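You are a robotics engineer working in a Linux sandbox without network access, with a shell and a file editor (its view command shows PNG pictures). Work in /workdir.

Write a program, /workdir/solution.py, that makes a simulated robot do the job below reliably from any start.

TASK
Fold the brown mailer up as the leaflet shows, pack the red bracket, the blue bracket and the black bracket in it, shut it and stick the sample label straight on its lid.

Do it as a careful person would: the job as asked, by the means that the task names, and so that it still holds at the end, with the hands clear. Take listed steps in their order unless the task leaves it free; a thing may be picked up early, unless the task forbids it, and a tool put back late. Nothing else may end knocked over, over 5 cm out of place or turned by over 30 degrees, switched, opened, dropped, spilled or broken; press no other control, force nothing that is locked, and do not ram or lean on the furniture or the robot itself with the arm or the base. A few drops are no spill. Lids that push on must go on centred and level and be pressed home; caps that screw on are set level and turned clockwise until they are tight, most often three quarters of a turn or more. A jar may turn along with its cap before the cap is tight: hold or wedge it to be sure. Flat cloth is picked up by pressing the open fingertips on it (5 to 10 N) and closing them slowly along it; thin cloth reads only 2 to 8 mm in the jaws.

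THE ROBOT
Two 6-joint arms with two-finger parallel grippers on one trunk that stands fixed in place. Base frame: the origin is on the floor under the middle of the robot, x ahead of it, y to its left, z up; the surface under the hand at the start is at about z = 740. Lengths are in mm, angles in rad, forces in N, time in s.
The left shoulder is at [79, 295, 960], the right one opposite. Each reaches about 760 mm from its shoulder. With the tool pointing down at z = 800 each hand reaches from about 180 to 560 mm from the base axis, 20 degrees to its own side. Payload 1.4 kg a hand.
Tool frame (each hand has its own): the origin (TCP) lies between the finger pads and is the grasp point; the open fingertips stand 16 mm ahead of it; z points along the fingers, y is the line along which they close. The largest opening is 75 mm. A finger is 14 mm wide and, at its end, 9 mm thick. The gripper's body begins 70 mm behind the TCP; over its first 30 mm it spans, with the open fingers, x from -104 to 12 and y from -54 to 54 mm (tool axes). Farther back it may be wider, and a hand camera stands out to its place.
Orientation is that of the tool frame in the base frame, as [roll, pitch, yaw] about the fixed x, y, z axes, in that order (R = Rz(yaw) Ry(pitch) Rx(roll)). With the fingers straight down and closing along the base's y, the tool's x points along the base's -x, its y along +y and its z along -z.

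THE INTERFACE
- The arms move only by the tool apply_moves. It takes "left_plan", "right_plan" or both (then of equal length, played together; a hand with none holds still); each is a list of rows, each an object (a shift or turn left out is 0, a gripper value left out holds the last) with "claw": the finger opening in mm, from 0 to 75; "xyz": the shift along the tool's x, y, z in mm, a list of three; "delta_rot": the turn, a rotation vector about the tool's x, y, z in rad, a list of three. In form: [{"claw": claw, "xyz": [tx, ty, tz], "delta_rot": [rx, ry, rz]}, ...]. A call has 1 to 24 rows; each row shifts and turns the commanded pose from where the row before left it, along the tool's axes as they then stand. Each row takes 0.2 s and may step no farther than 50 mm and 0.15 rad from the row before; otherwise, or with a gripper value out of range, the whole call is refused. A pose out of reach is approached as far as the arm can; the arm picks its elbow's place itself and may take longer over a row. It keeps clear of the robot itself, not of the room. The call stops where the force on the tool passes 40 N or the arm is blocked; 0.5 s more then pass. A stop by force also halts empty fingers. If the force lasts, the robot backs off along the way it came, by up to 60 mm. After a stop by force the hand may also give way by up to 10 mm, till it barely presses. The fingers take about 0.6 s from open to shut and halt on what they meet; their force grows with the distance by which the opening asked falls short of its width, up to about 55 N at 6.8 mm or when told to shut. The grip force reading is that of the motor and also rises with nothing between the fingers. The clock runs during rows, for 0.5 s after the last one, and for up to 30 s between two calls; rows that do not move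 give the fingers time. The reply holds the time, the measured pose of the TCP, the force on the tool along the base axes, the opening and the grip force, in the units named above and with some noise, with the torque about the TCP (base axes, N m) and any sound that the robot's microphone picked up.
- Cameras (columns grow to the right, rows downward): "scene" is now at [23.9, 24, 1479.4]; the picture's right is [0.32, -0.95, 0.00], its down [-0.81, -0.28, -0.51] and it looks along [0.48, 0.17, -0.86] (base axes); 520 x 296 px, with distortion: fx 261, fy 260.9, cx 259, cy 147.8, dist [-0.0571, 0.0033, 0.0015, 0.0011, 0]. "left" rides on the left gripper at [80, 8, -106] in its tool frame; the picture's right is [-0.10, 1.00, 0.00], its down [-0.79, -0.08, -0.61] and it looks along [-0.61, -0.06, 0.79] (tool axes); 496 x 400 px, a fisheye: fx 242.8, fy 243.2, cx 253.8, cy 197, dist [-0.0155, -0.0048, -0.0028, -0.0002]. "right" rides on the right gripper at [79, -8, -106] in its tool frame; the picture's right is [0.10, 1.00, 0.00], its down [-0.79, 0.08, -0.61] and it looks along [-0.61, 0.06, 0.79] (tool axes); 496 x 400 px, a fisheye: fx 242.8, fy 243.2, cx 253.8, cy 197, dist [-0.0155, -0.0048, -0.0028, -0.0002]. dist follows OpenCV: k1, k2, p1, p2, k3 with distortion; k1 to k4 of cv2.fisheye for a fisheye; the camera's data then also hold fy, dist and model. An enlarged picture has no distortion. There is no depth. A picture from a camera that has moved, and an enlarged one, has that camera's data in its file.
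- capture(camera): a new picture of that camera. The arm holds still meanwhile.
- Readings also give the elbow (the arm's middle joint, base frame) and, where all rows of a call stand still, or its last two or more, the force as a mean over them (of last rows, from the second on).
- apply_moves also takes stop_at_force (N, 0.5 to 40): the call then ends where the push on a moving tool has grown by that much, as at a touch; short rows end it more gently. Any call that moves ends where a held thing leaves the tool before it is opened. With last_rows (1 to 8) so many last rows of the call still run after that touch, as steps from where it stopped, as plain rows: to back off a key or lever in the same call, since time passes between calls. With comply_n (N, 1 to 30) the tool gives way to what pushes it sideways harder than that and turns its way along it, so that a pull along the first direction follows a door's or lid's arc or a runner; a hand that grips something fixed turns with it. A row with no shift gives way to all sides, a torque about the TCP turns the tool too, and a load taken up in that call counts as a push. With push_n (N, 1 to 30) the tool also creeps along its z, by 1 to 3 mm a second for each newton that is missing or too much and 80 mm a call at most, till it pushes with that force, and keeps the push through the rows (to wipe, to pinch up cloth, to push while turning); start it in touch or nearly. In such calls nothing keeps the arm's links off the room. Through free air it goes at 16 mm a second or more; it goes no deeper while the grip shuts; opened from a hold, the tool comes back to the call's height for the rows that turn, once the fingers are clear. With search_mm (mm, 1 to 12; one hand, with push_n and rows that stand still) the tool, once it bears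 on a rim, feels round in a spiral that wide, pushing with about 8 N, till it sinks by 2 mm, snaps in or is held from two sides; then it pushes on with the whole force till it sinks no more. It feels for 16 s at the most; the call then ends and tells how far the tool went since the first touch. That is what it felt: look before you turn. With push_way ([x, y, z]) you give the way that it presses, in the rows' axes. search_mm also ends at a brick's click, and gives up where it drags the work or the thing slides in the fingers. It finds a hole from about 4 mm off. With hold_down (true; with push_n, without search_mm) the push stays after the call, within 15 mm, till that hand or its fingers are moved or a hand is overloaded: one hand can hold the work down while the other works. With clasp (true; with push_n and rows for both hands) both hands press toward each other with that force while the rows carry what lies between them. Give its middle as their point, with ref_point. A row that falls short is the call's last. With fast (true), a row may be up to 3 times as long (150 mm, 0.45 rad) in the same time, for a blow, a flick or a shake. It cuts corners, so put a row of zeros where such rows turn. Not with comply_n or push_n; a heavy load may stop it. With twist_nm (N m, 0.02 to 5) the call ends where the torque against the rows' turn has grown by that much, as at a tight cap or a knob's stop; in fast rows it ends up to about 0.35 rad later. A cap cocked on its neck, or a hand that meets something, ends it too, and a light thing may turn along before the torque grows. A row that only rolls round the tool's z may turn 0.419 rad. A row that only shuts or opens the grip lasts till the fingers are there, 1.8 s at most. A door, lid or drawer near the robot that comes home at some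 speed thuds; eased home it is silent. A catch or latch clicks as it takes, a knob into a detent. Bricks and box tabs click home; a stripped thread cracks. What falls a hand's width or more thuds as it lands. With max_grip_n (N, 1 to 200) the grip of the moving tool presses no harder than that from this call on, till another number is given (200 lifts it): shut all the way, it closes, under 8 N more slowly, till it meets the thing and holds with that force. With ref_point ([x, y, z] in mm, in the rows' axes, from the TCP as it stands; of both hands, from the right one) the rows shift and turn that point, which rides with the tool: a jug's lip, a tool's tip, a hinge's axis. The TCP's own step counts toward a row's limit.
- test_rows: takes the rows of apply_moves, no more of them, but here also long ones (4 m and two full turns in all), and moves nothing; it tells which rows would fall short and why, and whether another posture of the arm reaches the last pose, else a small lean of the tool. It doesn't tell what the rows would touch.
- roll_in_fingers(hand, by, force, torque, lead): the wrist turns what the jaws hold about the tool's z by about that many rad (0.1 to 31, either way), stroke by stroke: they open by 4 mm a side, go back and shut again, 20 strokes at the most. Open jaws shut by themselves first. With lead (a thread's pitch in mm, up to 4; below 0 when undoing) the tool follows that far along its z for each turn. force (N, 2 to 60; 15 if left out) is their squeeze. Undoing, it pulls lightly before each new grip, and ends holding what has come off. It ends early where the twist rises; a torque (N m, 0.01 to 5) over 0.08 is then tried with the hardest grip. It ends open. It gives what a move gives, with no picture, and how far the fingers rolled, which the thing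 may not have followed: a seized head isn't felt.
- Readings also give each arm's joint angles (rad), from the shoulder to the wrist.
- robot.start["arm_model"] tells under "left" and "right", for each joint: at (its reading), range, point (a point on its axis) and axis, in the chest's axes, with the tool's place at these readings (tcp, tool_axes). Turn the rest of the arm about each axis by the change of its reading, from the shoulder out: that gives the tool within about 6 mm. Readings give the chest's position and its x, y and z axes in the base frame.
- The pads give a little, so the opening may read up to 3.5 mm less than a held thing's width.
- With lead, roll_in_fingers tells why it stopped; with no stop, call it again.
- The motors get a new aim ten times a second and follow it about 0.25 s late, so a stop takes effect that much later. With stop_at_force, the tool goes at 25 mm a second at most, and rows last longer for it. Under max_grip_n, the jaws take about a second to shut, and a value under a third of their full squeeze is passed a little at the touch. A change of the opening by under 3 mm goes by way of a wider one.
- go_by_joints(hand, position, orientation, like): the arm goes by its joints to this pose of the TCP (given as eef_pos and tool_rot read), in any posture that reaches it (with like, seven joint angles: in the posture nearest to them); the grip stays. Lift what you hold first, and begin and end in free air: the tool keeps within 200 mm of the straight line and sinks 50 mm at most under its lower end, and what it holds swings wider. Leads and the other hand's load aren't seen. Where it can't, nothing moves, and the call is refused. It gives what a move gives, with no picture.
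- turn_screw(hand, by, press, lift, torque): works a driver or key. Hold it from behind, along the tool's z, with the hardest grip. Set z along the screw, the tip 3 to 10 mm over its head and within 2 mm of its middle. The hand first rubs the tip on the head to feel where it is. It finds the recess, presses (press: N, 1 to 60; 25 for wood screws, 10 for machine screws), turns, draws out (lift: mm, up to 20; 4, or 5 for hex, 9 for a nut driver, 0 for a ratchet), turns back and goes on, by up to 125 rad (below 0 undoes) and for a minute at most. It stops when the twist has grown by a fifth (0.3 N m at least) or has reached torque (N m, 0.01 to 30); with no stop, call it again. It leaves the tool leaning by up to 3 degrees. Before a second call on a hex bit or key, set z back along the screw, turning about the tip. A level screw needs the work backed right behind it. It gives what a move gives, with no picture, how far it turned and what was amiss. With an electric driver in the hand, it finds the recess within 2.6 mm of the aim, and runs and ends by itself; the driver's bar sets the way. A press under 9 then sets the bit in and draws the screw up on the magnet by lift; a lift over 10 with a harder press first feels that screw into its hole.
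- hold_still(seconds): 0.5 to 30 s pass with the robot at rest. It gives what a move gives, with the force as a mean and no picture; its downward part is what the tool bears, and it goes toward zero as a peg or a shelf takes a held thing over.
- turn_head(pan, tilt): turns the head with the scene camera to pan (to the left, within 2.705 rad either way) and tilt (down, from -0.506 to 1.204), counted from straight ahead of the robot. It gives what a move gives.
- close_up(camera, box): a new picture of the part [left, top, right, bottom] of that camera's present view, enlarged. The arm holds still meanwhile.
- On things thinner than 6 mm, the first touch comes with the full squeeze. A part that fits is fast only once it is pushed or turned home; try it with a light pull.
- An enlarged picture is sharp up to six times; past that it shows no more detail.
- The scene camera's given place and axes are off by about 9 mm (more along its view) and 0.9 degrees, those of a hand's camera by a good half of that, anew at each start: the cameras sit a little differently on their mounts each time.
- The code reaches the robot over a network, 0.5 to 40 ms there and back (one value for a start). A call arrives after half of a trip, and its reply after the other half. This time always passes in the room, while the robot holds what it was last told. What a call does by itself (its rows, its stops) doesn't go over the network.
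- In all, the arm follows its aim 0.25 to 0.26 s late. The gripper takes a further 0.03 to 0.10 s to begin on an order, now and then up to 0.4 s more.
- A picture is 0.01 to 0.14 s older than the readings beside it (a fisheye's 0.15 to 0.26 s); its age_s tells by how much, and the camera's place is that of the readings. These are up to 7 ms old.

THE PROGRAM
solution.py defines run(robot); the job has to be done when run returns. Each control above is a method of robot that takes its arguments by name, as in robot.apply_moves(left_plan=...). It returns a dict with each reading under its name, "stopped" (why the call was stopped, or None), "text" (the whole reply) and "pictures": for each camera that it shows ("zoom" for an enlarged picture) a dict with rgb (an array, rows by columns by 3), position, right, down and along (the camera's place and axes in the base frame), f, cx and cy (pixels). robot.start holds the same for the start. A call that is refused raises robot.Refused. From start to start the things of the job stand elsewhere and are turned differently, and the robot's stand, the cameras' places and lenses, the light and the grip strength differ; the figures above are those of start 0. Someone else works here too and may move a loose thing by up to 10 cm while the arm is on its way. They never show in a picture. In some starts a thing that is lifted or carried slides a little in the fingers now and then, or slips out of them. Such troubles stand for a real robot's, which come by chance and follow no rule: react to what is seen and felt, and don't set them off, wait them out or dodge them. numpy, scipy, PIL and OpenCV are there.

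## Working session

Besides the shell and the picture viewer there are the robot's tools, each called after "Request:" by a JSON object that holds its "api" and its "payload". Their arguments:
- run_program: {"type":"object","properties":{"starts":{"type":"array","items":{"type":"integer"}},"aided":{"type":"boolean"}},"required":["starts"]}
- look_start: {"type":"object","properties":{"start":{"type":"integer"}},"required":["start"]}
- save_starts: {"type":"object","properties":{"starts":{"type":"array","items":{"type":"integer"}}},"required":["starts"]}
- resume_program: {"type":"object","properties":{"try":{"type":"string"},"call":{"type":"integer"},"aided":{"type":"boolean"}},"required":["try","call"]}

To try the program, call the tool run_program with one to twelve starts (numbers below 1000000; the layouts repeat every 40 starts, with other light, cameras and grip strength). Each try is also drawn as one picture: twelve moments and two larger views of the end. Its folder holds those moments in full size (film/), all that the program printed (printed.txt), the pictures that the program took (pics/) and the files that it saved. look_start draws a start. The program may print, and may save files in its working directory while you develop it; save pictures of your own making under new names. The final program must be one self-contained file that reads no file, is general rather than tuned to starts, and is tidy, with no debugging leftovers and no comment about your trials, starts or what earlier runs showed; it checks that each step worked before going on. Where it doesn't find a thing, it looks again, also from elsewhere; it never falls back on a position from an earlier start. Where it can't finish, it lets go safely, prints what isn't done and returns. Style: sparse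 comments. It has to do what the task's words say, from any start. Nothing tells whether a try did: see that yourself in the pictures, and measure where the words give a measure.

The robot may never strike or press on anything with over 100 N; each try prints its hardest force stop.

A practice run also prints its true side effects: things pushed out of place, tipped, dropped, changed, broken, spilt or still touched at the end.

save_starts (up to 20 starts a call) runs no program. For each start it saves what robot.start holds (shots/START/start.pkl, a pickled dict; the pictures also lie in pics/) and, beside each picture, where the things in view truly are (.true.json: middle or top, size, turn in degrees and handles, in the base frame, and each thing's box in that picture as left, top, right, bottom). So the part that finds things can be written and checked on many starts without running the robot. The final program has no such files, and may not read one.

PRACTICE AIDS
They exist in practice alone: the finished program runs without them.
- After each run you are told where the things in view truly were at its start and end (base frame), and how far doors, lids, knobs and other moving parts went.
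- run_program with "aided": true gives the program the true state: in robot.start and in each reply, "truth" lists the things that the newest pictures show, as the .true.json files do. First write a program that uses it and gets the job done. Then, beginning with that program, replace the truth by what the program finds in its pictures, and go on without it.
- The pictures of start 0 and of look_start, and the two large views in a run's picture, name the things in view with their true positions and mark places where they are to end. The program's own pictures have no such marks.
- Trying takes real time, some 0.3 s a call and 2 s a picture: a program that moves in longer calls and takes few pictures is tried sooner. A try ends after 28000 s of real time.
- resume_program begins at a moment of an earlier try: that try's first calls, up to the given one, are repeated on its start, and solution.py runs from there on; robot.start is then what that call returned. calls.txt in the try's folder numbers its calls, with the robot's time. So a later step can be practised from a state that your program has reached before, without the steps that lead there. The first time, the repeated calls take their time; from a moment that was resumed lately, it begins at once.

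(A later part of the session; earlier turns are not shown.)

```bash
cd /workdir; wc -l src/*; cat src/a_base.py src/b_rig.py
```

```text
   302 src/a_base.py
   159 src/b_rig.py
   109 src/c_box.py
   147 src/d_see.py
   119 src/e_cal.py
   384 src/f_plan.py
   513 src/g_ways.py
   159 src/h_find.py
   227 src/i_fit.py
   111 src/m_watch.py
   850 src/n_job.py
  3080 total
import re
from contextlib import contextmanager, suppress
from functools import cached_property, partial
from itertools import product

import cv2
import numpy as np
from scipy.ndimage import map_coordinates
from scipy.optimize import least_squares
from scipy.spatial import ConvexHull
from scipy.spatial.transform import Rotation

TABLE = 740.0
HANDS = ("left", "right")
X, Y, Z = np.eye(3)
rad = np.radians


class Failed(Exception):
    pass


class Stopped(Failed):
    """The arm met more resistance than the robot allows."""


class Cramped(Failed):
    """There is no room for a motion."""


class Lost(Failed):
    """The mailer isn't seen lying on the bench."""


def other(hand):
    return HANDS[hand == "left"]


def vec(*a):
    return np.array(a, float)


def unit(v):
    v = np.asarray(v, float)
    return v / np.linalg.norm(v, axis=-1, keepdims=True)


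def dot(a, b):
    return (a * b).sum(-1)


def rot(v):
    x, y, z = v
    a = (x * x + y * y + z * z) ** 0.5
    if a < 1e-12:
        return np.eye(3)
    k = np.array([[0, -z, y], [z, 0, -x], [-y, x, 0]]) / a
    return np.eye(3) + np.sin(a) * k + (1 - np.cos(a)) * k @ k


def rotvec(r):
    return Rotation.from_matrix(r).as_rotvec()


def frame(r=np.eye(3), p=(0, 0, 0)):
    t = np.eye(4)
    t[:3, :3], t[:3, 3] = r, p
    return t


def inv(t):
    return frame(t[:3, :3].T, -t[:3, :3].T @ t[:3, 3])


def at(t, p):
    return np.asarray(p, float) @ t[:3, :3].T + t[:3, 3]


def nudge(x):
    return frame(rot(x[3:6]), x[:3])


def hinge(point, axis, angle):
    r = rot(np.asarray(axis, float) * angle)
    return frame(r, point - r @ point)


def flat(x, y, yaw, z=TABLE):
    return frame(rot(Z * yaw), (x, y, z))


def yaw_of(t):
    return np.arctan2(t[1, 0], t[0, 0])


def wrap(a, period=2 * np.pi):
    return (a + period / 2) % period - period / 2


def blend(a, b, s):
    turn = rot(s * rotvec(b[:3, :3] @ a[:3, :3].T))
    return frame(turn @ a[:3, :3], (1 - s) * a[:3, 3] + s * b[:3, 3])


def gap(a, b):
    return np.linalg.norm(a[:3, 3] - b[:3, 3]), np.linalg.norm(rotvec(a[:3, :3].T @ b[:3, :3]))


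def shifted(poses, d):
    return frame(p=d) @ poses


def turns(v):
    """Rotation matrices for a stack of rotation vectors."""
    return Rotation.from_rotvec(v.reshape(-1, 3)).as_matrix().reshape(v.shape[:-1] + (3, 3))


def tipped(axis, degrees):
    return turns(np.multiply.outer(rad(degrees), axis))


def stack(r, p):
    t = np.zeros(np.broadcast_shapes(r.shape[:-2], np.shape(p)[:-1]) + (4, 4))
    t[..., :3, :3], t[..., :3, 3], t[..., 3, 3] = r, p, 1
    return t


def backed(poses, distance):
    return poses @ frame(p=(0, 0, -distance))


def read_pose(reply, hand):
    r = Rotation.from_euler("xyz", reply[hand + "_tool_rot"]).as_matrix()
    return frame(r, reply[hand + "_eef_pos"])


# ---------------------------------------------------------------- arms

WRIST = vec(-44, 0, -166.3)
JOINTS = [0, 1, 3, 4, 5, 6]
MASSES = vec(0, 1.4, 1.0, 0.45, 0.4, 0.7)
GIVE = vec(0, 0.00075, 0.0003, 0.0055, 0.007, 0)  # unread bending, rad per N m
SOFT = 1 / vec(80, 80, 80, 10.5, 10, 10)  # the motors' yield, rad per N m
DRAG = vec(2.5, 7, 4, 4, 6, 4.5) / 1000  # how far friction makes each joint trail, rad
CROOK = np.arctan2(60, 245)
TIP = vec(1, 0, 16)


class Arm:
    """Kinematics. `error` holds the joints' offsets from their readings, then the shoulder's misplacement."""

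    def __init__(self, hand, start):
        model = start["arm_model"][hand]
        chest = np.array(start["chest position"], float)
        self.hand = hand
        self.side = 1 if hand == "left" else -1
        self.points = np.array(model["point"])[JOINTS] + chest
        self.axes = unit(np.array(model["axis"])[JOINTS])
        self.twists = [np.r_[np.c_[np.cross(np.eye(3), a), np.cross(p, a)], np.zeros((1, 4))]
                       for p, a in zip(self.points, self.axes)]
        self.zero = np.array(model["at"])[JOINTS]
        self.limits = np.array(model["range"])[JOINTS]
        axes = Rotation.from_matrix(np.array(model["tool_axes"]).T).as_matrix()
        self.tool = frame(axes, model["tcp"] + chest)
        self.error = np.zeros(11)
        self.command = read_pose(start, hand)
        self.astray = 0.0
        self.claw, self.contact = 75.0, TIP
        self.bias = np.zeros(6)
        self.want = self.push = np.zeros(6)
        self.note(start)
        self.forget()

    def forget(self):
        """Takes where the arm is for where it should be."""
        self.aim, self.want, self.push = self.pose, self.q, np.zeros(3)
        self.trend = self.lag = np.zeros(6)

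    def note(self, reply):
        self.q = np.array(reply[self.hand + "_joint angles"])[JOINTS]
        self.lag = (self.want - self.q) * self.push.any()
        self.read = read_pose(reply, self.hand)
        self.force = np.array(reply[self.hand + "_wrist_force"])
        self.width, self.squeeze = reply[self.hand + "_width"], reply[self.hand + "_grip_force"]

    def links(self, q):
        t, out = np.eye(4), []
        for twist, d in zip(self.twists, (q - self.zero).T[..., None, None]):
            t = t @ (np.eye(4) + np.sin(d) * twist + (1 - np.cos(d)) * (twist @ twist))
            out.append(t)
        return out

    def fk(self, q):
        return self.links(q)[-1] @ self.tool

    def ik(self, goal):
        """Joint angles for one pose or a stack of them; nan beyond reach."""
        x, y, z, p = np.moveaxis(goal[..., :3, :], -1, 0)
        wrist = p + WRIST[0] * x + WRIST[2] * z - self.points[0] * (1, 1, 0) - self.points[1] * Z
        bearing = np.arctan2(wrist[..., 1], wrist[..., 0])
        out = np.stack([np.cos(bearing), np.sin(bearing), 0 * bearing], -1)
        pitch = np.arctan2(dot(z, out), z[..., 2]) % (2 * np.pi)
        r, h = dot(wrist, out) - 20 - 74 * np.sin(pitch), wrist[..., 2] - 74 * np.cos(pitch)
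        upper, fore = 264.0, np.hypot(60, 245)
        with np.errstate(invalid="ignore"):
            elbow = np.arccos((r * r + h * h - upper ** 2 - fore ** 2) / (2 * upper * fore))
        shoulder = np.arctan2(r, h) - np.arctan2(fore * np.sin(elbow), upper + fore * np.cos(elbow))
        across = np.cos(pitch)[..., None] * out - np.sin(pitch)[..., None] * Z
        return np.stack([-self.side * bearing, shoulder, elbow + CROOK, pitch - shoulder - elbow - CROOK,
                         np.arccos(np.clip(-self.side * dot(z, np.cross(Z, out)), -1, 1)),
                         self.side * np.arctan2(dot(y, across), dot(x, across))], -1)

    def margin(self, q):
        return np.nan_to_num(np.minimum(q - self.limits[:, 0], self.limits[:, 1] - q).min(-1), nan=-1)

    def sag(self, q):
        """The joints' unread bending under the arm's weight; left out for a stack of postures."""
        if q.ndim > 1:
            return 0
        links = self.links(q)
        p = np.array([at(l, p) for l, p in zip(links, self.points)])
        axes = np.array([l[:3, :3] @ a for l, a in zip(links, self.axes)])
        centres = np.array([p[0], (p[1] + p[2]) / 2, (p[2] + p[3]) / 2, p[4], p[5],
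                            at(links[-1] @ self.tool, (-40, 0, -90))])
        moments = np.cumsum((MASSES[:, None] * centres)[::-1], 0)[::-1] - np.cumsum(MASSES[::-1])[::-1, None] * p
        return GIVE * 9.81e-3 * (moments[:, 0] * axes[:, 1] - moments[:, 1] * axes[:, 0])

    def shoulder(self, error):
        return frame(p=error[6:9]) @ hinge(self.points[0], (error[9], error[10], 0), 1)

    def truly(self, q, error=None, sag=None):
        error = self.error if error is None else error
        return self.shoulder(error) @ self.fk(q + error[:6] + (self.sag(q) if sag is None else sag))

    def solve(self, goal):
        """Joint readings that put the tool truly at goal."""
        q = self.ik(inv(self.shoulder(self.error)) @ goal)
        return q - self.error[:6] - self.sag(q)

    def strain(self, q, force):
        """How far the command has to lead each joint for the tips to press with a force."""
        links = self.links(q)
        tip = links[-1] @ self.tool @ np.r_[self.contact, 1]
        return SOFT / 1000 * np.stack([dot(l[..., :3, :3] @ a, np.cross((tip - l @ np.r_[p, 1])[..., :3], force))
                                       for l, a, p in zip(links, self.axes, self.points)], -1)

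    def stretch(self, a, b):
        """The gap between two postures. Much beyond 1, the robot takes the arm for blocked."""
        d = self.fk(a) - self.fk(b)
        return np.maximum(np.linalg.norm(d[..., :3, 3], axis=-1) / 96, np.linalg.norm(d[..., :3, :3], axis=(-2, -1)) / 0.395)

    def order(self, goal, push):
        """The next pose to command so that the tool is at goal while its tips press with push (N)."""
        q = self.solve(goal)
        if self.margin(q) < 0:
            raise Failed("a pose is out of the %s arm's reach" % self.hand)
        self.trend = np.clip(self.trend + (q - self.want) / 0.004, -1, 1)
        self.aim, self.want, self.push = goal, q, push
        lead = DRAG * self.trend - self.bias
        if push.any():
            more = self.strain(q, push)
            full = self.stretch(q, q + more)
            lagging = max(self.stretch(q - self.lag, q + more) - full, 0)
            lead = lead + more * min(1, np.clip(1.13 - lagging, 0.5, 1) / full)
        return self.fk(np.clip(q + lead, self.limits[:, 0] + 0.015, self.limits[:, 1] - 0.015))

    @property
    def pose(self):
        return self.truly(self.q)


# ---------------------------------------------------------------- cameras

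def camera_pose(pic):
    axes = np.column_stack([pic["right"], pic["down"], pic["along"]])
    return frame(Rotation.from_matrix(axes).as_matrix(), pic["position"])


def pixels(pic, q):
    x, y, z = q[..., 0], q[..., 1], q[..., 2]
    if pic.get("model") == "fisheye":
        r = np.hypot(x, y) + 1e-9
        th = np.arctan2(r, z)
        s = th * np.polyval(np.r_[pic["dist"][::-1], 1], th * th) / r
        u, v = x * s, y * s
    else:
        u, v = x / np.maximum(z, 1), y / np.maximum(z, 1)
        if pic.get("model") == "radial":
            k1, k2, p1, p2, k3 = pic["dist"]
            r2 = np.minimum(u * u + v * v, 3)
            s = 1 + r2 * (k1 + r2 * (k2 + r2 * k3))
            u, v = (u * s + 2 * p1 * u * v + p2 * (r2 + 2 * u * u),
                    v * s + p1 * (r2 + 2 * v * v) + 2 * p2 * u * v)
    return np.stack([pic["cx"] + pic["f"] * u, pic["cy"] + pic.get("fy", pic["f"]) * v], -1)


def project(pic, cam, points):
    return pixels(pic, at(inv(cam), points))


def sample(image, uv):
    return map_coordinates(image, [uv[..., 1], uv[..., 0]], order=1, cval=np.nan)


# ---------------------------------------------------------------- the robot

DOWN = np.diag([-1.0, 1.0, -1.0])


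class Eye:
    """What a camera's true mount (error[:6]) and lens (error[6:9]) have beyond the given ones."""

    def __init__(self, pic):
        self.pic = {k: v for k, v in pic.items() if k != "rgb"}
        self.tone = bench_tone(pic)
        self.nominal = np.eye(4)
        self.error = np.zeros(9)
        self.tips = [None, None]

    def corrected(self, pic, error=None):
        scale, du, dv = (self.error if error is None else error)[6:9]
        zoom = pic["f"] / self.pic["f"]
        return dict(pic, f=pic["f"] * (1 + scale), fy=pic.get("fy", pic["f"]) * (1 + scale),
                    cx=pic["cx"] + du * zoom, cy=pic["cy"] + dv * zoom)


class Rig:
    """Moves both hands along true poses and keeps track of what they were told."""

    def __init__(self, robot):
        self.robot = robot
        self.arms = {h: Arm(h, robot.start) for h in HANDS}
        self.last, self.clicks = robot.start, 0
        self.eyes = {name: Eye(pic) for name, pic in robot.start["pictures"].items()}
        for hand, arm in self.arms.items():
            self.eyes[hand].nominal = inv(arm.fk(arm.q)) @ camera_pose(robot.start["pictures"][hand])

    def __getitem__(self, hand):
        return self.arms[hand]

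    def call(self, name, **args):
        reply = getattr(self.robot, name)(**args)
        if "left_eef_pos" in reply:
            self.last = reply
            for arm in self.arms.values():
                arm.note(reply)
        self.clicks += sum(line.count("click") for line in reply["text"].splitlines() if line.startswith("heard"))
        return reply

    def wait(self, seconds):
        self.call("hold_still", seconds=seconds)

    def send(self, rows):
        """One call of rows, each a dict hand -> (commanded pose, opening)."""
        plans = {}
        for hand in rows[0]:
            arm = self[hand]
            plans[hand + "_plan"] = plan = []
            for pose, arm.claw in (row[hand] for row in rows):
                step = inv(arm.command) @ pose
                shift, turn = step[:3, 3].round(1), rotvec(step[:3, :3]).round(3)
                plan.append({"xyz": shift.tolist(), "delta_rot": turn.tolist(), "claw": float(np.clip(arm.claw, 0, 75))})
                arm.command = arm.command @ frame(rot(turn), shift)
        reply = self.call("apply_moves", **plans)
        for hand, arm in self.arms.items():
            short = re.search(hand + r" hand out of reach: row ([\d, ]+)\(.*?short by ([\d.]+) mm and ([\d.]+) rad", reply["text"])
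            if short:
                arm.astray += len(short[1].split(",")) * (1 + float(short[2]) + 60 * float(short[3]))
            if reply["stopped"]:
                arm.command = arm.read
        return reply

    def play(self, rows, restore=True):
        """Plays rows, and takes them up again where card has merely slid out of the fingers.
        Any stop relaxes both arms, so an idle hand has its push restored."""
        holds = {hand: (arm.command, arm.claw) for hand, arm in self.arms.items()}
        moving, slips = list(rows[0]), 0
        while rows:
            batch, here = [], {hand: self[hand].command for hand in rows[0]}
            for row in rows:
                count = int(max(max(np.divide(gap(here[h], row[h][0]), (49, 0.147))) for h in row)) + 1
                batch += [{h: (blend(here[h], row[h][0], (k + 1) / count), row[h][1]) for h in row} for k in range(count)]
                here = {h: row[h][0] for h in row}
            reply, rows = self.send(batch[:24]), batch[24:]
            why = reply["stopped"] or ("a hand fell short" if max(self[hand].astray for hand in here) > 25 else "")
            if "left the tool" in why and slips < 4:
                done = int(re.search(r"in row (\d+)", reply["text"])[1])
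                rows, slips = [dict(holds, **row) for row in batch[done - 1:]], slips + 1
            elif why:
                for hand in moving:
                    self[hand].forget()
                idle = {hand: hold for hand, hold in holds.items() if hand not in moving}
                if reply["stopped"] and idle and restore:
                    self.play([idle], False)
                raise (Stopped if reply["stopped"] else Failed)(why)

    def move(self, step=25.0, turn=0.12, rest=0, **ways):
        """ways: hand -> leg or legs; a leg is a true pose, or (pose, opening), or (pose, opening, push)."""
        ways = {h: w if isinstance(w, list) else [w] for h, w in ways.items()}
        rows, here = [], {h: (self[h].aim, self[h].claw, self[h].push) for h in ways}
        for k in range(max(map(len, ways.values()))):
            goals = {}
            for hand, way in ways.items():
                leg = way[min(k, len(way) - 1)]
                leg = leg if isinstance(leg, tuple) else (leg,)
                goals[hand] = leg + (None, here[hand][1], np.zeros(3))[len(leg):]
            count = int(np.ceil(max(max(*np.divide(gap(here[h][0], goals[h][0]), (step, turn)), 1,
                                        np.linalg.norm(goals[h][2] - here[h][2]) / 4) for h in ways)))
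            for s in np.arange(1, count + 1) / count:
                rows.append({})
                for hand in ways:
                    (a, ca, fa), (b, cb, fb) = here[hand], goals[hand]
                    rows[-1][hand] = self[hand].order(blend(a, b, s), fa + s * (fb - fa)), ca + s * (cb - ca)
            here = goals
        self.play(rows + rows[-1:] * rest)

    def go(self, hand, legs, step=6.0, turn=0.07, rest=1):
        self.move(step, turn, rest, **{hand: legs})

    def strive(self, hand, legs, *pace, **more):
        """As go, for legs that bear on something. Tells whether the arm got through."""
        try:
            self.go(hand, legs, *pace, **more)
        except Stopped:
            return False
        return True

    def press(self, hand, leg, *pace, **more):
        """A leg that ends in a hard push; if that stops the arm, it is tried more gently."""
        pose, claw, push = leg
        if not any(self.strive(hand, (pose, claw, push * share), *pace, **more) for share in (1, 0.7, 0.45)):
            raise Stopped("the %s arm is held up" % hand)

    def settle(self, hand):
        """After a move through free air: allows for where the arm has come to rest."""
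        arm = self[hand]
        arm.bias = np.clip(arm.bias + 0.8 * (arm.q - arm.want), -0.025, 0.025)

    def jump(self, hand, pose):
        arm = self[hand]
        q = arm.solve(pose)
        order = arm.fk(q)
        self.call("go_by_joints", hand=hand, position=order[:3, 3].tolist(),
                  orientation=Rotation.from_matrix(order[:3, :3]).as_euler("xyz").tolist(),
                  like=np.insert(q, 2, 0).tolist())
        arm.command, arm.astray, arm.bias = order, 0.0, np.zeros(6)
        arm.forget()

    def grip(self, hand, claw, rest=1):
        self.play([{hand: (self[hand].command, claw)}] * (1 + rest))

    def look(self, camera, box=None):
        if box is None:
            pic = self.call("capture", camera=camera)["pictures"][camera]
        else:
            pic = self.call("close_up", camera=camera, box=[int(b) for b in box])["pictures"]["zoom"]
        eye = self.eyes[camera]
        base = camera_pose(pic) if camera == "scene" else self[camera].pose @ eye.nominal
        view = View(eye.corrected(pic), base @ nudge(eye.error), eye.tone)
        view.raw, view.camera = pic, camera
        return view
```

```bash
cd /workdir; cat src/c_box.py src/f_plan.py
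```

```text
# ---------------------------------------------------------------- the mailer

CARD = 3.0
MID = CARD / 2
WALL_X, WALL_Y, EAR_X, WING_X = 93.4, 56.6, 90.2, 82.6
TOP_X, INNER_X, END_X = 151.4, 158.2, 213.8
LID_Y, TUCK_Y, END_Y = 114.5, 224.6, 277.0
SIDES = {"left": -1, "right": 1}


def both(half):
    return np.array(half + [(-x, y) for x, y in half[::-1] if x], float)


class Panel:
    """One stiff piece of the blank. Its frame sits on its crease, with x pointing across it and z inward."""

    def __init__(self, parent, origin, bearing, outline):
        self.parent = parent
        self.seat = flat(*origin, rad(bearing), MID)
        outline = np.array(outline, float)
        area = np.sum(outline[:, 0] * np.roll(outline[:, 1], -1) - outline[:, 1] * np.roll(outline[:, 0], -1))
        outline = outline if area > 0 else outline[::-1]
        self.outline = at(inv(self.seat), np.c_[outline, np.full(len(outline), MID)])
        self.length = self.outline[:, 0].max()
        corners = self.outline[:, :2].astype(np.float32)
        grid = np.mgrid[8:self.length:14, -98:99:14].reshape(2, -1).T
        inside = [p for p in grid if cv2.pointPolygonTest(corners, tuple(map(float, p)), True) > 3]
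        rim = [a + (b - a) * s for a, b in zip(corners, np.roll(corners, -1, 0))
               for s in np.arange(0, 1, 1 / np.ceil(np.linalg.norm(b - a) / 8))]
        self.points = np.pad(np.array(rim + inside), ((0, 0), (0, 1)))
        self.rim = self.points[:len(rim)]


def cut_panels():
    notch = [(0, -103.3), (5.5, -104.8), (9.5, -108.8), (11, -114.3)]
    ear = vec((90.2, 60), (138, 60), (142, 64), (142, 96.8), (117.5, 110.8), (90.2, 112.5))
    wing = vec((82.6, 117.7), (92.3, 119.2), (102.6, 125.6), (114.7, 138.7), (130.8, 164.3), (130.8, 201.2),
               (82.6, 217.6))
    tuck = [(77.1, TUCK_Y), (77.1, 253), (76.1, 260.7), (72.2, 268.4), (64.7, 274.5), (54.5, END_Y)]
    inner = [(53.9, INNER_X), (50.8, END_X), (41, END_X), (39.5, 216.5), (20, 216.5), (18.5, END_X)]
    panels = {
        "base": Panel(None, (0, 0), 0, both([(WALL_X, -WALL_Y), (WALL_X, WALL_Y)])),
        "front": Panel("base", (0, -WALL_Y), -90, both(notch + [(EAR_X, -114.3), (EAR_X, -WALL_Y)])),
        "back": Panel("base", (0, WALL_Y), 90, both([(EAR_X, WALL_Y), (EAR_X, LID_Y)])),
        "lid": Panel("back", (0, LID_Y), 90, both([(WING_X, LID_Y), (WING_X, TUCK_Y)])),
        "tuck": Panel("lid", (0, TUCK_Y), 90, both(tuck))}
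    for side, s in SIDES.items():
        bearing = 90 - 90 * s
        for name, parent, x, half in (("outer", "base", WALL_X, [(58.2, WALL_X), (58.2, TOP_X)]),
                                      ("top", side + " outer", TOP_X, [(53.9, TOP_X), (53.9, INNER_X)]),
                                      ("inner", side + " top", INNER_X, inner)):
            panels[side + " " + name] = Panel(parent, (s * x, 0), bearing, both(half)[:, ::-1] * (s, 1))
        panels[side + " front ear"] = Panel("front", (s * EAR_X, -80), bearing, ear * (s, -1))
        panels[side + " back ear"] = Panel("back", (s * EAR_X, 80), bearing, ear * (s, 1))
        panels[side + " wing"] = Panel("lid", (s * WING_X, 182), bearing, wing * (s, 1))
    return panels


PANELS = cut_panels()


def chain(name):
    """A panel and all that hang on it."""
    names = [name]
    for child, panel in PANELS.items():
        if panel.parent in names:
            names.append(child)
    return names


def folded(degrees):
    return stack(tipped(-Y, degrees), 0 * X)


class Box:
    """Where the mailer's base lies and how far each crease is folded, in degrees."""

    def __init__(self, pose, angles=None):
        self.pose = pose
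        self.angles = dict(dict.fromkeys(list(PANELS)[1:], 0.0), **(angles or {}))
        self.frames = {}

    def crease(self, name):
        """The panel's frame as it would be with its crease flat."""
        panel = PANELS[name]
        if panel.parent is None:
            return self.pose @ panel.seat
        return self.frame(panel.parent) @ inv(PANELS[panel.parent].seat) @ panel.seat

    def frame(self, name):
        if name not in self.frames:
            self.frames[name] = self.crease(name) @ folded(self.angles.get(name, 0))
        return self.frames[name]

    def bent(self, angles):
        return Box(self.pose, dict(self.angles, **angles))

    def moved(self, pose):
        return Box(pose, self.angles)

    def cloud(self, names=PANELS, but=()):
        return np.concatenate([at(self.frame(name), PANELS[name].points) for name in names if name not in but])

    def raised(self, but=()):
        points = self.cloud(but=but)
        return points[points[:, 2] > TABLE + 12]


# ---------------------------------------------------------------- the hand's bulk

AMPLE = 28  # gaps are not told apart beyond this


class Block:
    """A convex piece of the hand, from its rectangular sections (z, x from, x to, y from, y to)."""

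    def __init__(self, *sections):
        corners = vec(*[(x, y, z) for z, x0, x1, y0, y1 in sections for x in (x0, x1) for y in (y0, y1)])
        self.corners = corners
        self.faces = np.unique(ConvexHull(corners).equations.round(5), axis=0).astype(np.float32)
        edges = [(k, k ^ bit) for k in range(len(corners)) for bit in (1, 2)] + list(enumerate(range(4, len(corners))))
        points = np.concatenate([np.linspace(corners[a], corners[b], 2 + int(np.ptp(corners[[a, b]], axis=0).max() / 38))
                                 for a, b in edges])
        self.points = points[np.unique((points / 13).round(), axis=0, return_index=True)[1]]

    def distance(self, points):
        """The least gap to each of a stack of clouds, given as (x, y, z) by clouds by points."""
        low, high = self.corners.min(0) - AMPLE, self.corners.max(0) + AMPLE
        near = np.logical_and.reduce([(p > a) & (p < b) for p, a, b in zip(points, np.float32(low), np.float32(high))])
        found = np.full(near.shape, AMPLE, np.float32)
        found[near] = (self.faces[:, :3] @ points[:, near] + self.faces[:, 3:]).max(0)
        return found.min(1)


FINGER = [Block((16, -6, 8, 0, 9), (0, -22, 8, 0, 10), (-32, -56, 8, 0, 17)),
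          Block((-32, -56, 8, 0, 17), (-50, -90, 8, 0, 26), (-66, -90, 8, 0, 28))]
BODY = [Block((-58, -92, 10, -44, 44), (-70, -104, 12, -54, 54), (-126, -102, 11, -56, 56)),
        Block((-96, 0, 100, -28, 28), (-140, 0, 108, -28, 28)),
        Block((-120, -80, -8, -36, 36), (-205, -84, -4, -40, 40))]

# Balls (x, y, z, radius) that stand for the hand, the two wrist links and the forearm.
BALLS = [vec(*b) for b in (
    [(-6, -3, -77, 19), (-66, 6, -68, 11), (-98, -35, -100, 8), (-100, 35, -98, 6), (-50, -35, -97, 9),
     (-44, 39, -99, 9), (-18, -54, -113, 6), (-12, 35, -97, 8), (-44, 4, -146, 34), (91, 0, -124, 10), (39, 2, -124, 4)],
    [(-2, 0, 2, 38), (66, 0, -9, 39)],
    [(0, -28, 13, 35), (2, 31, 12, 33), (68, 0, 83, 37), (-29, 0, 37, 9)],
    [(-53, 0, 0, 32), (-121, 0, 0, 29)])]
RADII = np.concatenate(BALLS)[:, 3]
LINKS = slice(len(BALLS[0]), None)
NOTHING = np.zeros((0, 3))


def spread(poses, points):
    """Where points of the tool are at each of a stack of poses."""
    return points @ poses[..., :3, :3].swapaxes(-1, -2) + poses[..., None, :3, 3]


def hand_points(claw):
    finger = np.concatenate([b.points for b in FINGER]) + Y * claw / 2
    return np.concatenate([finger, finger * (1, -1, 1)] + [b.points for b in BODY])


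def balls(arm, poses):
    q = arm.ik(inv(arm.shoulder(arm.error)) @ poses)
    bearing, pitch, fore = -arm.side * q[..., 0], q[..., 1:4].sum(-1), q[..., 1:3].sum(-1) - CROOK
    out = np.stack([np.cos(bearing), np.sin(bearing), 0 * bearing], -1)
    pivot = np.cross(Z, out)
    link = np.sin(pitch)[..., None] * out + np.cos(pitch)[..., None] * Z
    along = np.sin(fore)[..., None] * out + np.cos(fore)[..., None] * Z
    swing = np.cross(link, pivot)
    x, y, z, p = np.moveaxis(poses[..., :3, :], -1, 0)
    wrist = p + WRIST[0] * x + WRIST[2] * z
    frames = [(p, x, y, z), (wrist, swing, np.cross(z, swing), z),
              (wrist - 74 * link, swing, pivot, link), (wrist - 74 * link, along, pivot, np.cross(along, pivot))]
    return np.concatenate([o[..., None, :] + b[:, :3] @ np.stack(axes, -2) for b, (o, *axes) in zip(BALLS, frames)], -2)


def posture(arm):
    """An arm's balls where the robot takes it to be, and where it is told to be."""
    return balls(arm, np.array([arm.fk(arm.q), arm.command]))


def as_read(arm, poses):
    return arm.fk(arm.solve(poses))


def apart(a, b):
    """The least gap between each of the arm postures a and all of the postures b."""
    b = b[np.isfinite(b).all((1, 2))]
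    b, radii = b.reshape(-1, 3), np.tile(RADII, len(b))
    squares = (a * a).sum(-1)[..., None] + (b * b).sum(-1) - 2 * a @ b.T
    return ((np.sqrt(np.maximum(squares, 0)) - radii).min(-1, initial=999) - RADII).min(-1)


def gaps(poses, claw, cloud):
    """How far the fingers, and the rest of the hand, stay from a cloud at each of the poses."""
    found, cloud = np.full((2, len(poses)), 99.0), np.float32(np.c_[cloud, np.ones(len(cloud))].T)
    for first in range(0, len(poses) if cloud.size else 0, 64):
        points = np.float32(np.linalg.inv(poses[first:first + 64])[:, :3].swapaxes(0, 1)) @ cloud
        found[1, first:first + 64] = np.min([b.distance(points) for b in BODY], 0)
        points[1] = np.abs(points[1]) - claw / 2
        found[0, first:first + 64] = np.min([b.distance(points) for b in FINGER], 0)
    return found


# ---------------------------------------------------------------- what stands about

class Bench:
    """The bench's front edge, and blocks (pose of the middle, half sizes) around all that must not be touched."""

    def __init__(self):
        self.front = 0.0
        self.blocks = {}

    def put(self, name, pose, xs, ys, zs):
        limits = vec(xs, ys, zs)
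        self.blocks[name] = pose @ frame(p=limits.mean(1)), np.ptp(limits, axis=1) / 2

    def without(self, *names):
        bench = Bench()
        bench.front, bench.blocks = self.front, {name: block for name, block in self.blocks.items() if name not in names}
        return bench

    def solids(self, *names):
        return [np.maximum(at(pose, half * vec(*product((-1, 1), repeat=3))), (-9999, -9999, TABLE))
                for name, (pose, half) in self.blocks.items() if name in names]

    def distance(self, points, radii=0.0, but=()):
        """The least gap to the blocks for each of a stack of point sets."""
        least, points = np.full(len(points), 50.0), np.ascontiguousarray(np.moveaxis(points, -1, 0), np.float32)
        low, high = points.min(2).T - np.max(radii) - 50, points.max(2).T + np.max(radii) + 50
        for name, (pose, half) in self.blocks.items():
            extent = np.abs(pose[:3, :3]) @ half
            near = ((low < pose[:3, 3] + extent) & (high > pose[:3, 3] - extent)).all(1)
            if name not in but and near.any():
                local = np.tensordot(np.float32(pose[:3, :3].T), points[:, near] - np.float32(pose[:3, 3, None, None]), 1)
                beyond = np.abs(local) - np.float32(half[:, None, None])
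                found = np.sqrt((np.maximum(beyond, 0) ** 2).sum(0)) + np.minimum(beyond.max(0), 0)
                least[near] = np.minimum(least[near], (found - radii).min(1))
        return least


def trunk_gap(points):
    x, y, z = np.moveaxis(points, -1, 0)
    return np.minimum(*[np.hypot(np.maximum(a, 0), np.maximum(b, 0)) + np.minimum(np.maximum(a, b), 0)
                        for a, b in ((x - 166, z - 864), (x - 88, np.minimum(np.abs(y) - 240, z - 1000)))])


def reach(arm, poses):
    """How far, in mm, each pose is from the limits of the arm's reach."""
    q = arm.solve(poses)
    free = np.minimum(np.minimum(arm.margin(q), 2.5 - q[..., 2]) * 150, 64 * (q[..., 2] - CROOK) ** 2) - 3
    return np.where(free > 0, free, -99)


def told(arm, poses, pushes):
    """Where the arm has to be told to go to press at these poses, and how far that stretches it."""
    q = np.nan_to_num(arm.solve(poses))
    more = arm.strain(q, pushes)
    stretch = arm.stretch(q, q + more)
    return arm.truly(q + more / np.maximum(stretch, 1)[:, None]), stretch


def postures(arm, legs):
    """The postures that an arm will pass through, or be told to, along legs."""
    poses, _, pushes = map(np.array, zip(*legs))
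    return balls(arm, as_read(arm, np.r_[poses, told(arm, poses, pushes)[0]]))


def leeway(arm, bench, poses, claw, mate=None, but=(), push=0 * Z):
    """The least room that each pose leaves to the arm's limits, the trunk, the clutter and the other arm."""
    free = reach(arm, poses)
    k = np.flatnonzero(free > 0)
    if len(k):
        b, hand = balls(arm, poses[k]), spread(poses[k], hand_points(claw))
        found = [free[k], bench.distance(hand, 4, but), bench.distance(b[:, LINKS], RADII[LINKS] + 4)]
        stances = [(poses[k], b, hand)]
        if np.abs(push).max() > 3:
            orders, stretch = told(arm, poses[k], np.broadcast_to(push, (len(poses), 3))[k])
            found.append(125 - 100 * stretch)
            stances.append((orders, balls(arm, orders), spread(orders, hand_points(claw))))
        for stance, b, hand in stances:
            found += [(trunk_gap(b) - RADII).min(1), trunk_gap(hand).min(1)]
            if mate is not None:
                found.append(0.7 * apart(balls(arm, as_read(arm, stance)), mate) - 4)
        free[k] = np.nan_to_num(np.min(found, 0), nan=-99)
    return free


def elbow_room(poses, claw, cloud, touched):
    """The least room that each pose leaves to the bench top and the mailer. The fingers may meet `touched`."""
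    upper = hand_points(claw)
    free = (poses[:, 2, :3] @ upper[upper[:, 2] < -20].T).min(1) + poses[:, 2, 3] - TABLE
    k = np.flatnonzero(free > -5)
    fingers, body = gaps(poses[k], claw, touched)
    free[k] = np.min([free[k], body, np.where(fingers > 0, 99, 12 + 4 * fingers), *gaps(poses[k], claw, cloud)], 0)
    return free


# ---------------------------------------------------------------- choosing among ways to move

class Ways:
    """Ways for a hand to do one thing: each step has a stack of tool poses, one for each way."""

    def __init__(self, hand, cost=0.0, but=()):
        self.hand, self.cost, self.but, self.steps, self.grip = hand, cost, but, [], 0

    def add(self, poses, claw, cloud=NOTHING, touched=NOTHING, push=0 * Z):
        self.steps.append((poses, claw, cloud, touched, push))

    def rooms(self, arm, bench, mate, steps):
        free = np.full(len(steps[0][0]), 99.0)
        for poses, claw, _, _, push in steps:
            k = np.flatnonzero(free > -12)
            free[k] = np.minimum(free[k], leeway(arm, bench, poses[k], claw, mate, self.but, push))
        for poses, claw, cloud, touched, _ in steps:
            k = np.flatnonzero(free > -12)
            free[k] = np.minimum(free[k], elbow_room(poses[k], claw, cloud, touched))
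        return free

    def straying(self, near):
        """A cost for starting away from where the hand is."""
        return 0 if near is None else np.minimum(np.linalg.norm((self.steps[0][0] - near) * (20, 20, 20, 0.1), axis=(1, 2)), 6)

    def choose(self, rig, bench, mate=None, near=None):
        """Notes the best way's number, legs, room and score."""
        free = self.rooms(rig[self.hand], bench, mate, self.steps)
        scores = np.minimum(free, 8) + np.minimum(free, 24) / 4 + 3 * np.minimum(free, 0) - self.cost - self.straying(near)
        self.way = k = np.argmax(scores)
        self.room, self.score = free[k], scores[k]
        self.legs = [(poses[k], claw, push) for poses, claw, _, _, push in self.steps]
        return self

    def groups(self):
        return [self.steps]

    @cached_property
    def sample(self):
        """Some of the ways that keep clear of the mailer itself."""
        samples = []
        for steps in self.groups():
            order, own = np.random.default_rng(0).permutation(len(steps[0][0])), np.zeros(0)
            while len(own) < len(order) and (own >= 4).sum() < 48:
                some = order[len(own):len(own) + 256]
                own = np.r_[own, np.min([elbow_room(poses[some], *more[:3]) for poses, *more in steps], 0)]
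            samples.append(order[:len(own)][own >= min(own.max() - 4, 4)][:48])
        return samples

    def placed(self, rig, bench, shifts, floor):
        """The room of the best way, with the mailer moved by each of the shifts."""
        least = np.full(len(shifts), 99.0)
        for steps, good in zip(self.groups(), self.sample):
            best = np.full(len(shifts), -99.0)
            for some in np.split(good, [6]):
                live = np.flatnonzero((least > floor) & (best < np.minimum(least, 18)))
                free = np.full((len(live), len(some)), 99.0)
                for check in (lambda poses, *_: reach(rig[self.hand], poses),
                              lambda poses, claw, push: leeway(rig[self.hand], bench, poses, claw, None, self.but, push)):
                    for poses, claw, _, _, push in steps:
                        n, k = np.nonzero(free > np.maximum(best[live], floor)[:, None])
                        free[n, k] = np.minimum(free[n, k], check(shifts[live[n]] @ poses[some[k]], claw,
                                                                  shifts[live[n], :3, :3] @ push))
                best[live] = np.maximum(best[live], free.max(1, initial=-99))
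            least = np.minimum(least, best)
        return least


class Weave(Ways):
    """A motion whose steps may each be taken in an attitude of its own."""

    def groups(self):
        return [[step] for step in self.steps]

    def choose(self, rig, bench, mate=None, near=None):
        arm = rig[self.hand]
        frees = [self.rooms(arm, bench, mate, steps) for steps in self.groups()]
        total, before, trail = np.zeros(1), None, []
        for (poses, *_), free in zip(self.steps, frees):
            cost = np.maximum(16 - free, 0) ** 2 / 16 + self.cost + (0 if trail else self.straying(near))
            keep = np.argsort(cost)[:260]
            q = np.nan_to_num(arm.ik(poses[keep]), nan=9)
            turning = np.zeros(len(q)) if before is None else ((before[:, None] - q) ** 2 * (4, 2, 2, 2, 2, 1)).sum(-1)
            sums = total[:, None] + 8 * turning
            total, before = sums.min(0) + cost[keep], q
            trail.append((keep, sums.argmin(0)))
        k, picks = total.argmin(), []
        for keep, came in trail[::-1]:
            picks.insert(0, keep[k])
            k = came[k]
        self.room = self.score = min(free[k] for free, k in zip(frees, picks))
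        self.legs = [(poses[k], claw, push) for (poses, claw, _, _, push), k in zip(self.steps, picks)]
        return self


PLACES = np.array([flat(x, y, rad(yaw)) for x in range(300, 541, 20) for y in range(-120, 341, 25)
                   for yaw in range(-160, -29, 10)])
MISSES = np.array([flat(5 * x, 5 * y, rad(1.5 * x * y), 0) for x in (-1, 1) for y in (-1, 1)])


def distances(places, pose):
    """How far places lie from a pose, in mm, with turning counted in."""
    return np.linalg.norm((places - pose) * (110, 110, 0, 1), axis=(-2, -1))


def footing(bench, box, shifts):
    """The mailer's room among the clutter, and that of its base on the bench."""
    corners = spread(shifts, at(box.pose, list(product((-WALL_X, WALL_X), (-WALL_Y, WALL_Y), [0]))))
    cloud = box.cloud()
    cloud = cloud[np.unique((cloud / 36).round(), axis=0, return_index=True)[1]]
    cloud = spread(shifts, cloud)
    return np.min([corners[..., 0].min(1) - bench.front + 20, bench.distance(cloud, 6), trunk_gap(cloud).min(1)], 0)


def rate_places(rig, bench, places, states, needs, floor=0):
    """The least room that a stretch of work leaves if the mailer lies at each of the places."""
    shifts = places @ inv(states[0].pose)
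    free = np.full(len(places), 99.0)
    for rate in ([lambda s, b=b: footing(bench, b, s) for b in states]
                 + [lambda s, w=w: w.placed(rig, bench, s, floor) for w in needs]):
        k = np.flatnonzero(free > floor)
        if len(k):
            free[k] = np.minimum(free[k], rate(shifts[k]))
    return free


def slide(bench, box, place):
    """Poses along which the mailer can be slid to a place, and the room lacking on them."""
    middle = frame(p=at(inv(box.pose), box.cloud().mean(0)) * (1, 1, 0))
    start, end = (vec(*(t @ middle)[:2, 3], 200 * (wrap(yaw_of(t) + 1) - 1)) for t in (box.pose, place))
    rng, best = np.random.default_rng(0), (-np.inf,)
    for attempt in range(300):
        vias = [start + (end - start) * s + rng.normal(size=3) * 70 for s in np.sort(rng.random(min(attempt, 1 + attempt % 2)))]
        stations = [start] + vias + [end]
        line = np.concatenate([[start]] + [np.linspace(a, b, 2 + int(np.linalg.norm(b - a) / 22))[1:]
                                           for a, b in zip(stations, stations[1:])])
        poses = stack(turns(line[:, 2:] / 200 * Z), xyz(line[:, 0], line[:, 1], TABLE)) @ inv(middle)
        free = footing(bench, box, poses @ inv(box.pose))
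        steps = np.arange(len(free))
        room = (free - np.min([free[0] + steps - 2, free[-1] + steps[::-1] - 2, 0 * steps + 8], 0)).min()
        best = max(best, (min(room, 0) - len(poses) / 20, poses, room), key=lambda b: b[0])
        if best[2] >= 0 and (attempt == 0 or attempt > 60):
            break
    return best[1:]


# ---------------------------------------------------------------- through free air

def lifted(arm, pose, height):
    """Joints for a posture that high above a pose, drawn in toward the shoulder as far as need be."""
    inward = unit((arm.points[0] - pose[:3, 3]) * (1, 1, 0))
    q = arm.solve(np.array([shifted(pose, Z * height + inward * s) for s in np.arange(0, 200, 10)]))
    q = q[np.argmax(q[:, 2] > 0.7)] if (q[:, 2] > 0.7).any() else arm.q
    return np.clip(q, arm.limits[:, 0] + 0.08, arm.limits[:, 1] - 0.08)


def route(arm, bench, goal, claw, cloud, mate, but=(), high=False):
    """Tool poses along straight joint motions that keep clear of everything, and the room lacking on them."""
    start, end = arm.solve(arm.aim), arm.solve(goal)
    start = start if arm.margin(start) > 0 else arm.q
    if arm.margin(end) < 0:
        raise Failed("a pose is out of the %s arm's reach" % arm.hand)
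    rng, rest, best = np.random.default_rng(0), arm.solve(home_pose(arm)), (-np.inf, None)
    heights = [(0, 0), (40, 40), (100, 40), (40, 100), (100, 100), (160, 160), (220, 220)]
    for attempt in range(70):
        up, down = heights[attempt % 7]
        vias = [lifted(arm, arm.aim, up), lifted(arm, goal, down)] if up else []
        if attempt >= 7:
            middle = (start + end) / 2 if attempt % 2 else rest
            via = middle + rng.normal(size=6) * (0.2, 0.25, 0.25, 0.3, 0.35, 0.5) * (attempt > 20)
            vias.insert(len(vias) // 2, np.clip(via, arm.limits[:, 0] + 0.1, arm.limits[:, 1] - 0.1))
        stations = [start] + vias + [end]
        q = np.concatenate([np.linspace(a, b, 2 + int(np.abs((b - a) * (18, 18, 14, 11, 11, 11)).max()))[1:]
                            for a, b in zip(stations, stations[1:])])
        poses = arm.truly(q)
        ends = np.minimum(np.arange(len(q)) + 1, np.arange(len(q))[::-1])
        wanted, widest = np.minimum(ends * 6 - 4, 22), max(claw, arm.claw)
        score = (leeway(arm, bench, poses, widest, mate, but) - np.minimum(wanted, 14))[:-1].min(initial=9)
        if score > best[0]:
            links = np.linalg.norm(balls(arm, poses)[:, LINKS, None] - cloud[::4], axis=-1).min(-1, initial=99)
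            free = np.min([elbow_room(poses, widest, cloud, NOTHING), elbow_room(poses, claw, cloud, NOTHING),
                           (links - RADII[LINKS]).min(1), spread(poses, hand_points(widest))[..., 2].min(1) - TABLE,
                           (backed(poses, -85)[:, 2, 3] - TABLE - 60) if high else 99 + 0 * ends], 0)
            best = max(best, (min(score, (free - wanted)[:-1].min(initial=9)), q), key=lambda b: b[0])
        if best[0] >= (0 if attempt < 14 else -5):
            break
    return [arm.truly(q) for q in best[1][:-1]] + [goal], best[0]


def home_pose(arm):
    return frame(attitude(180, 0, 22), (310, arm.side * 335, 1050))
```

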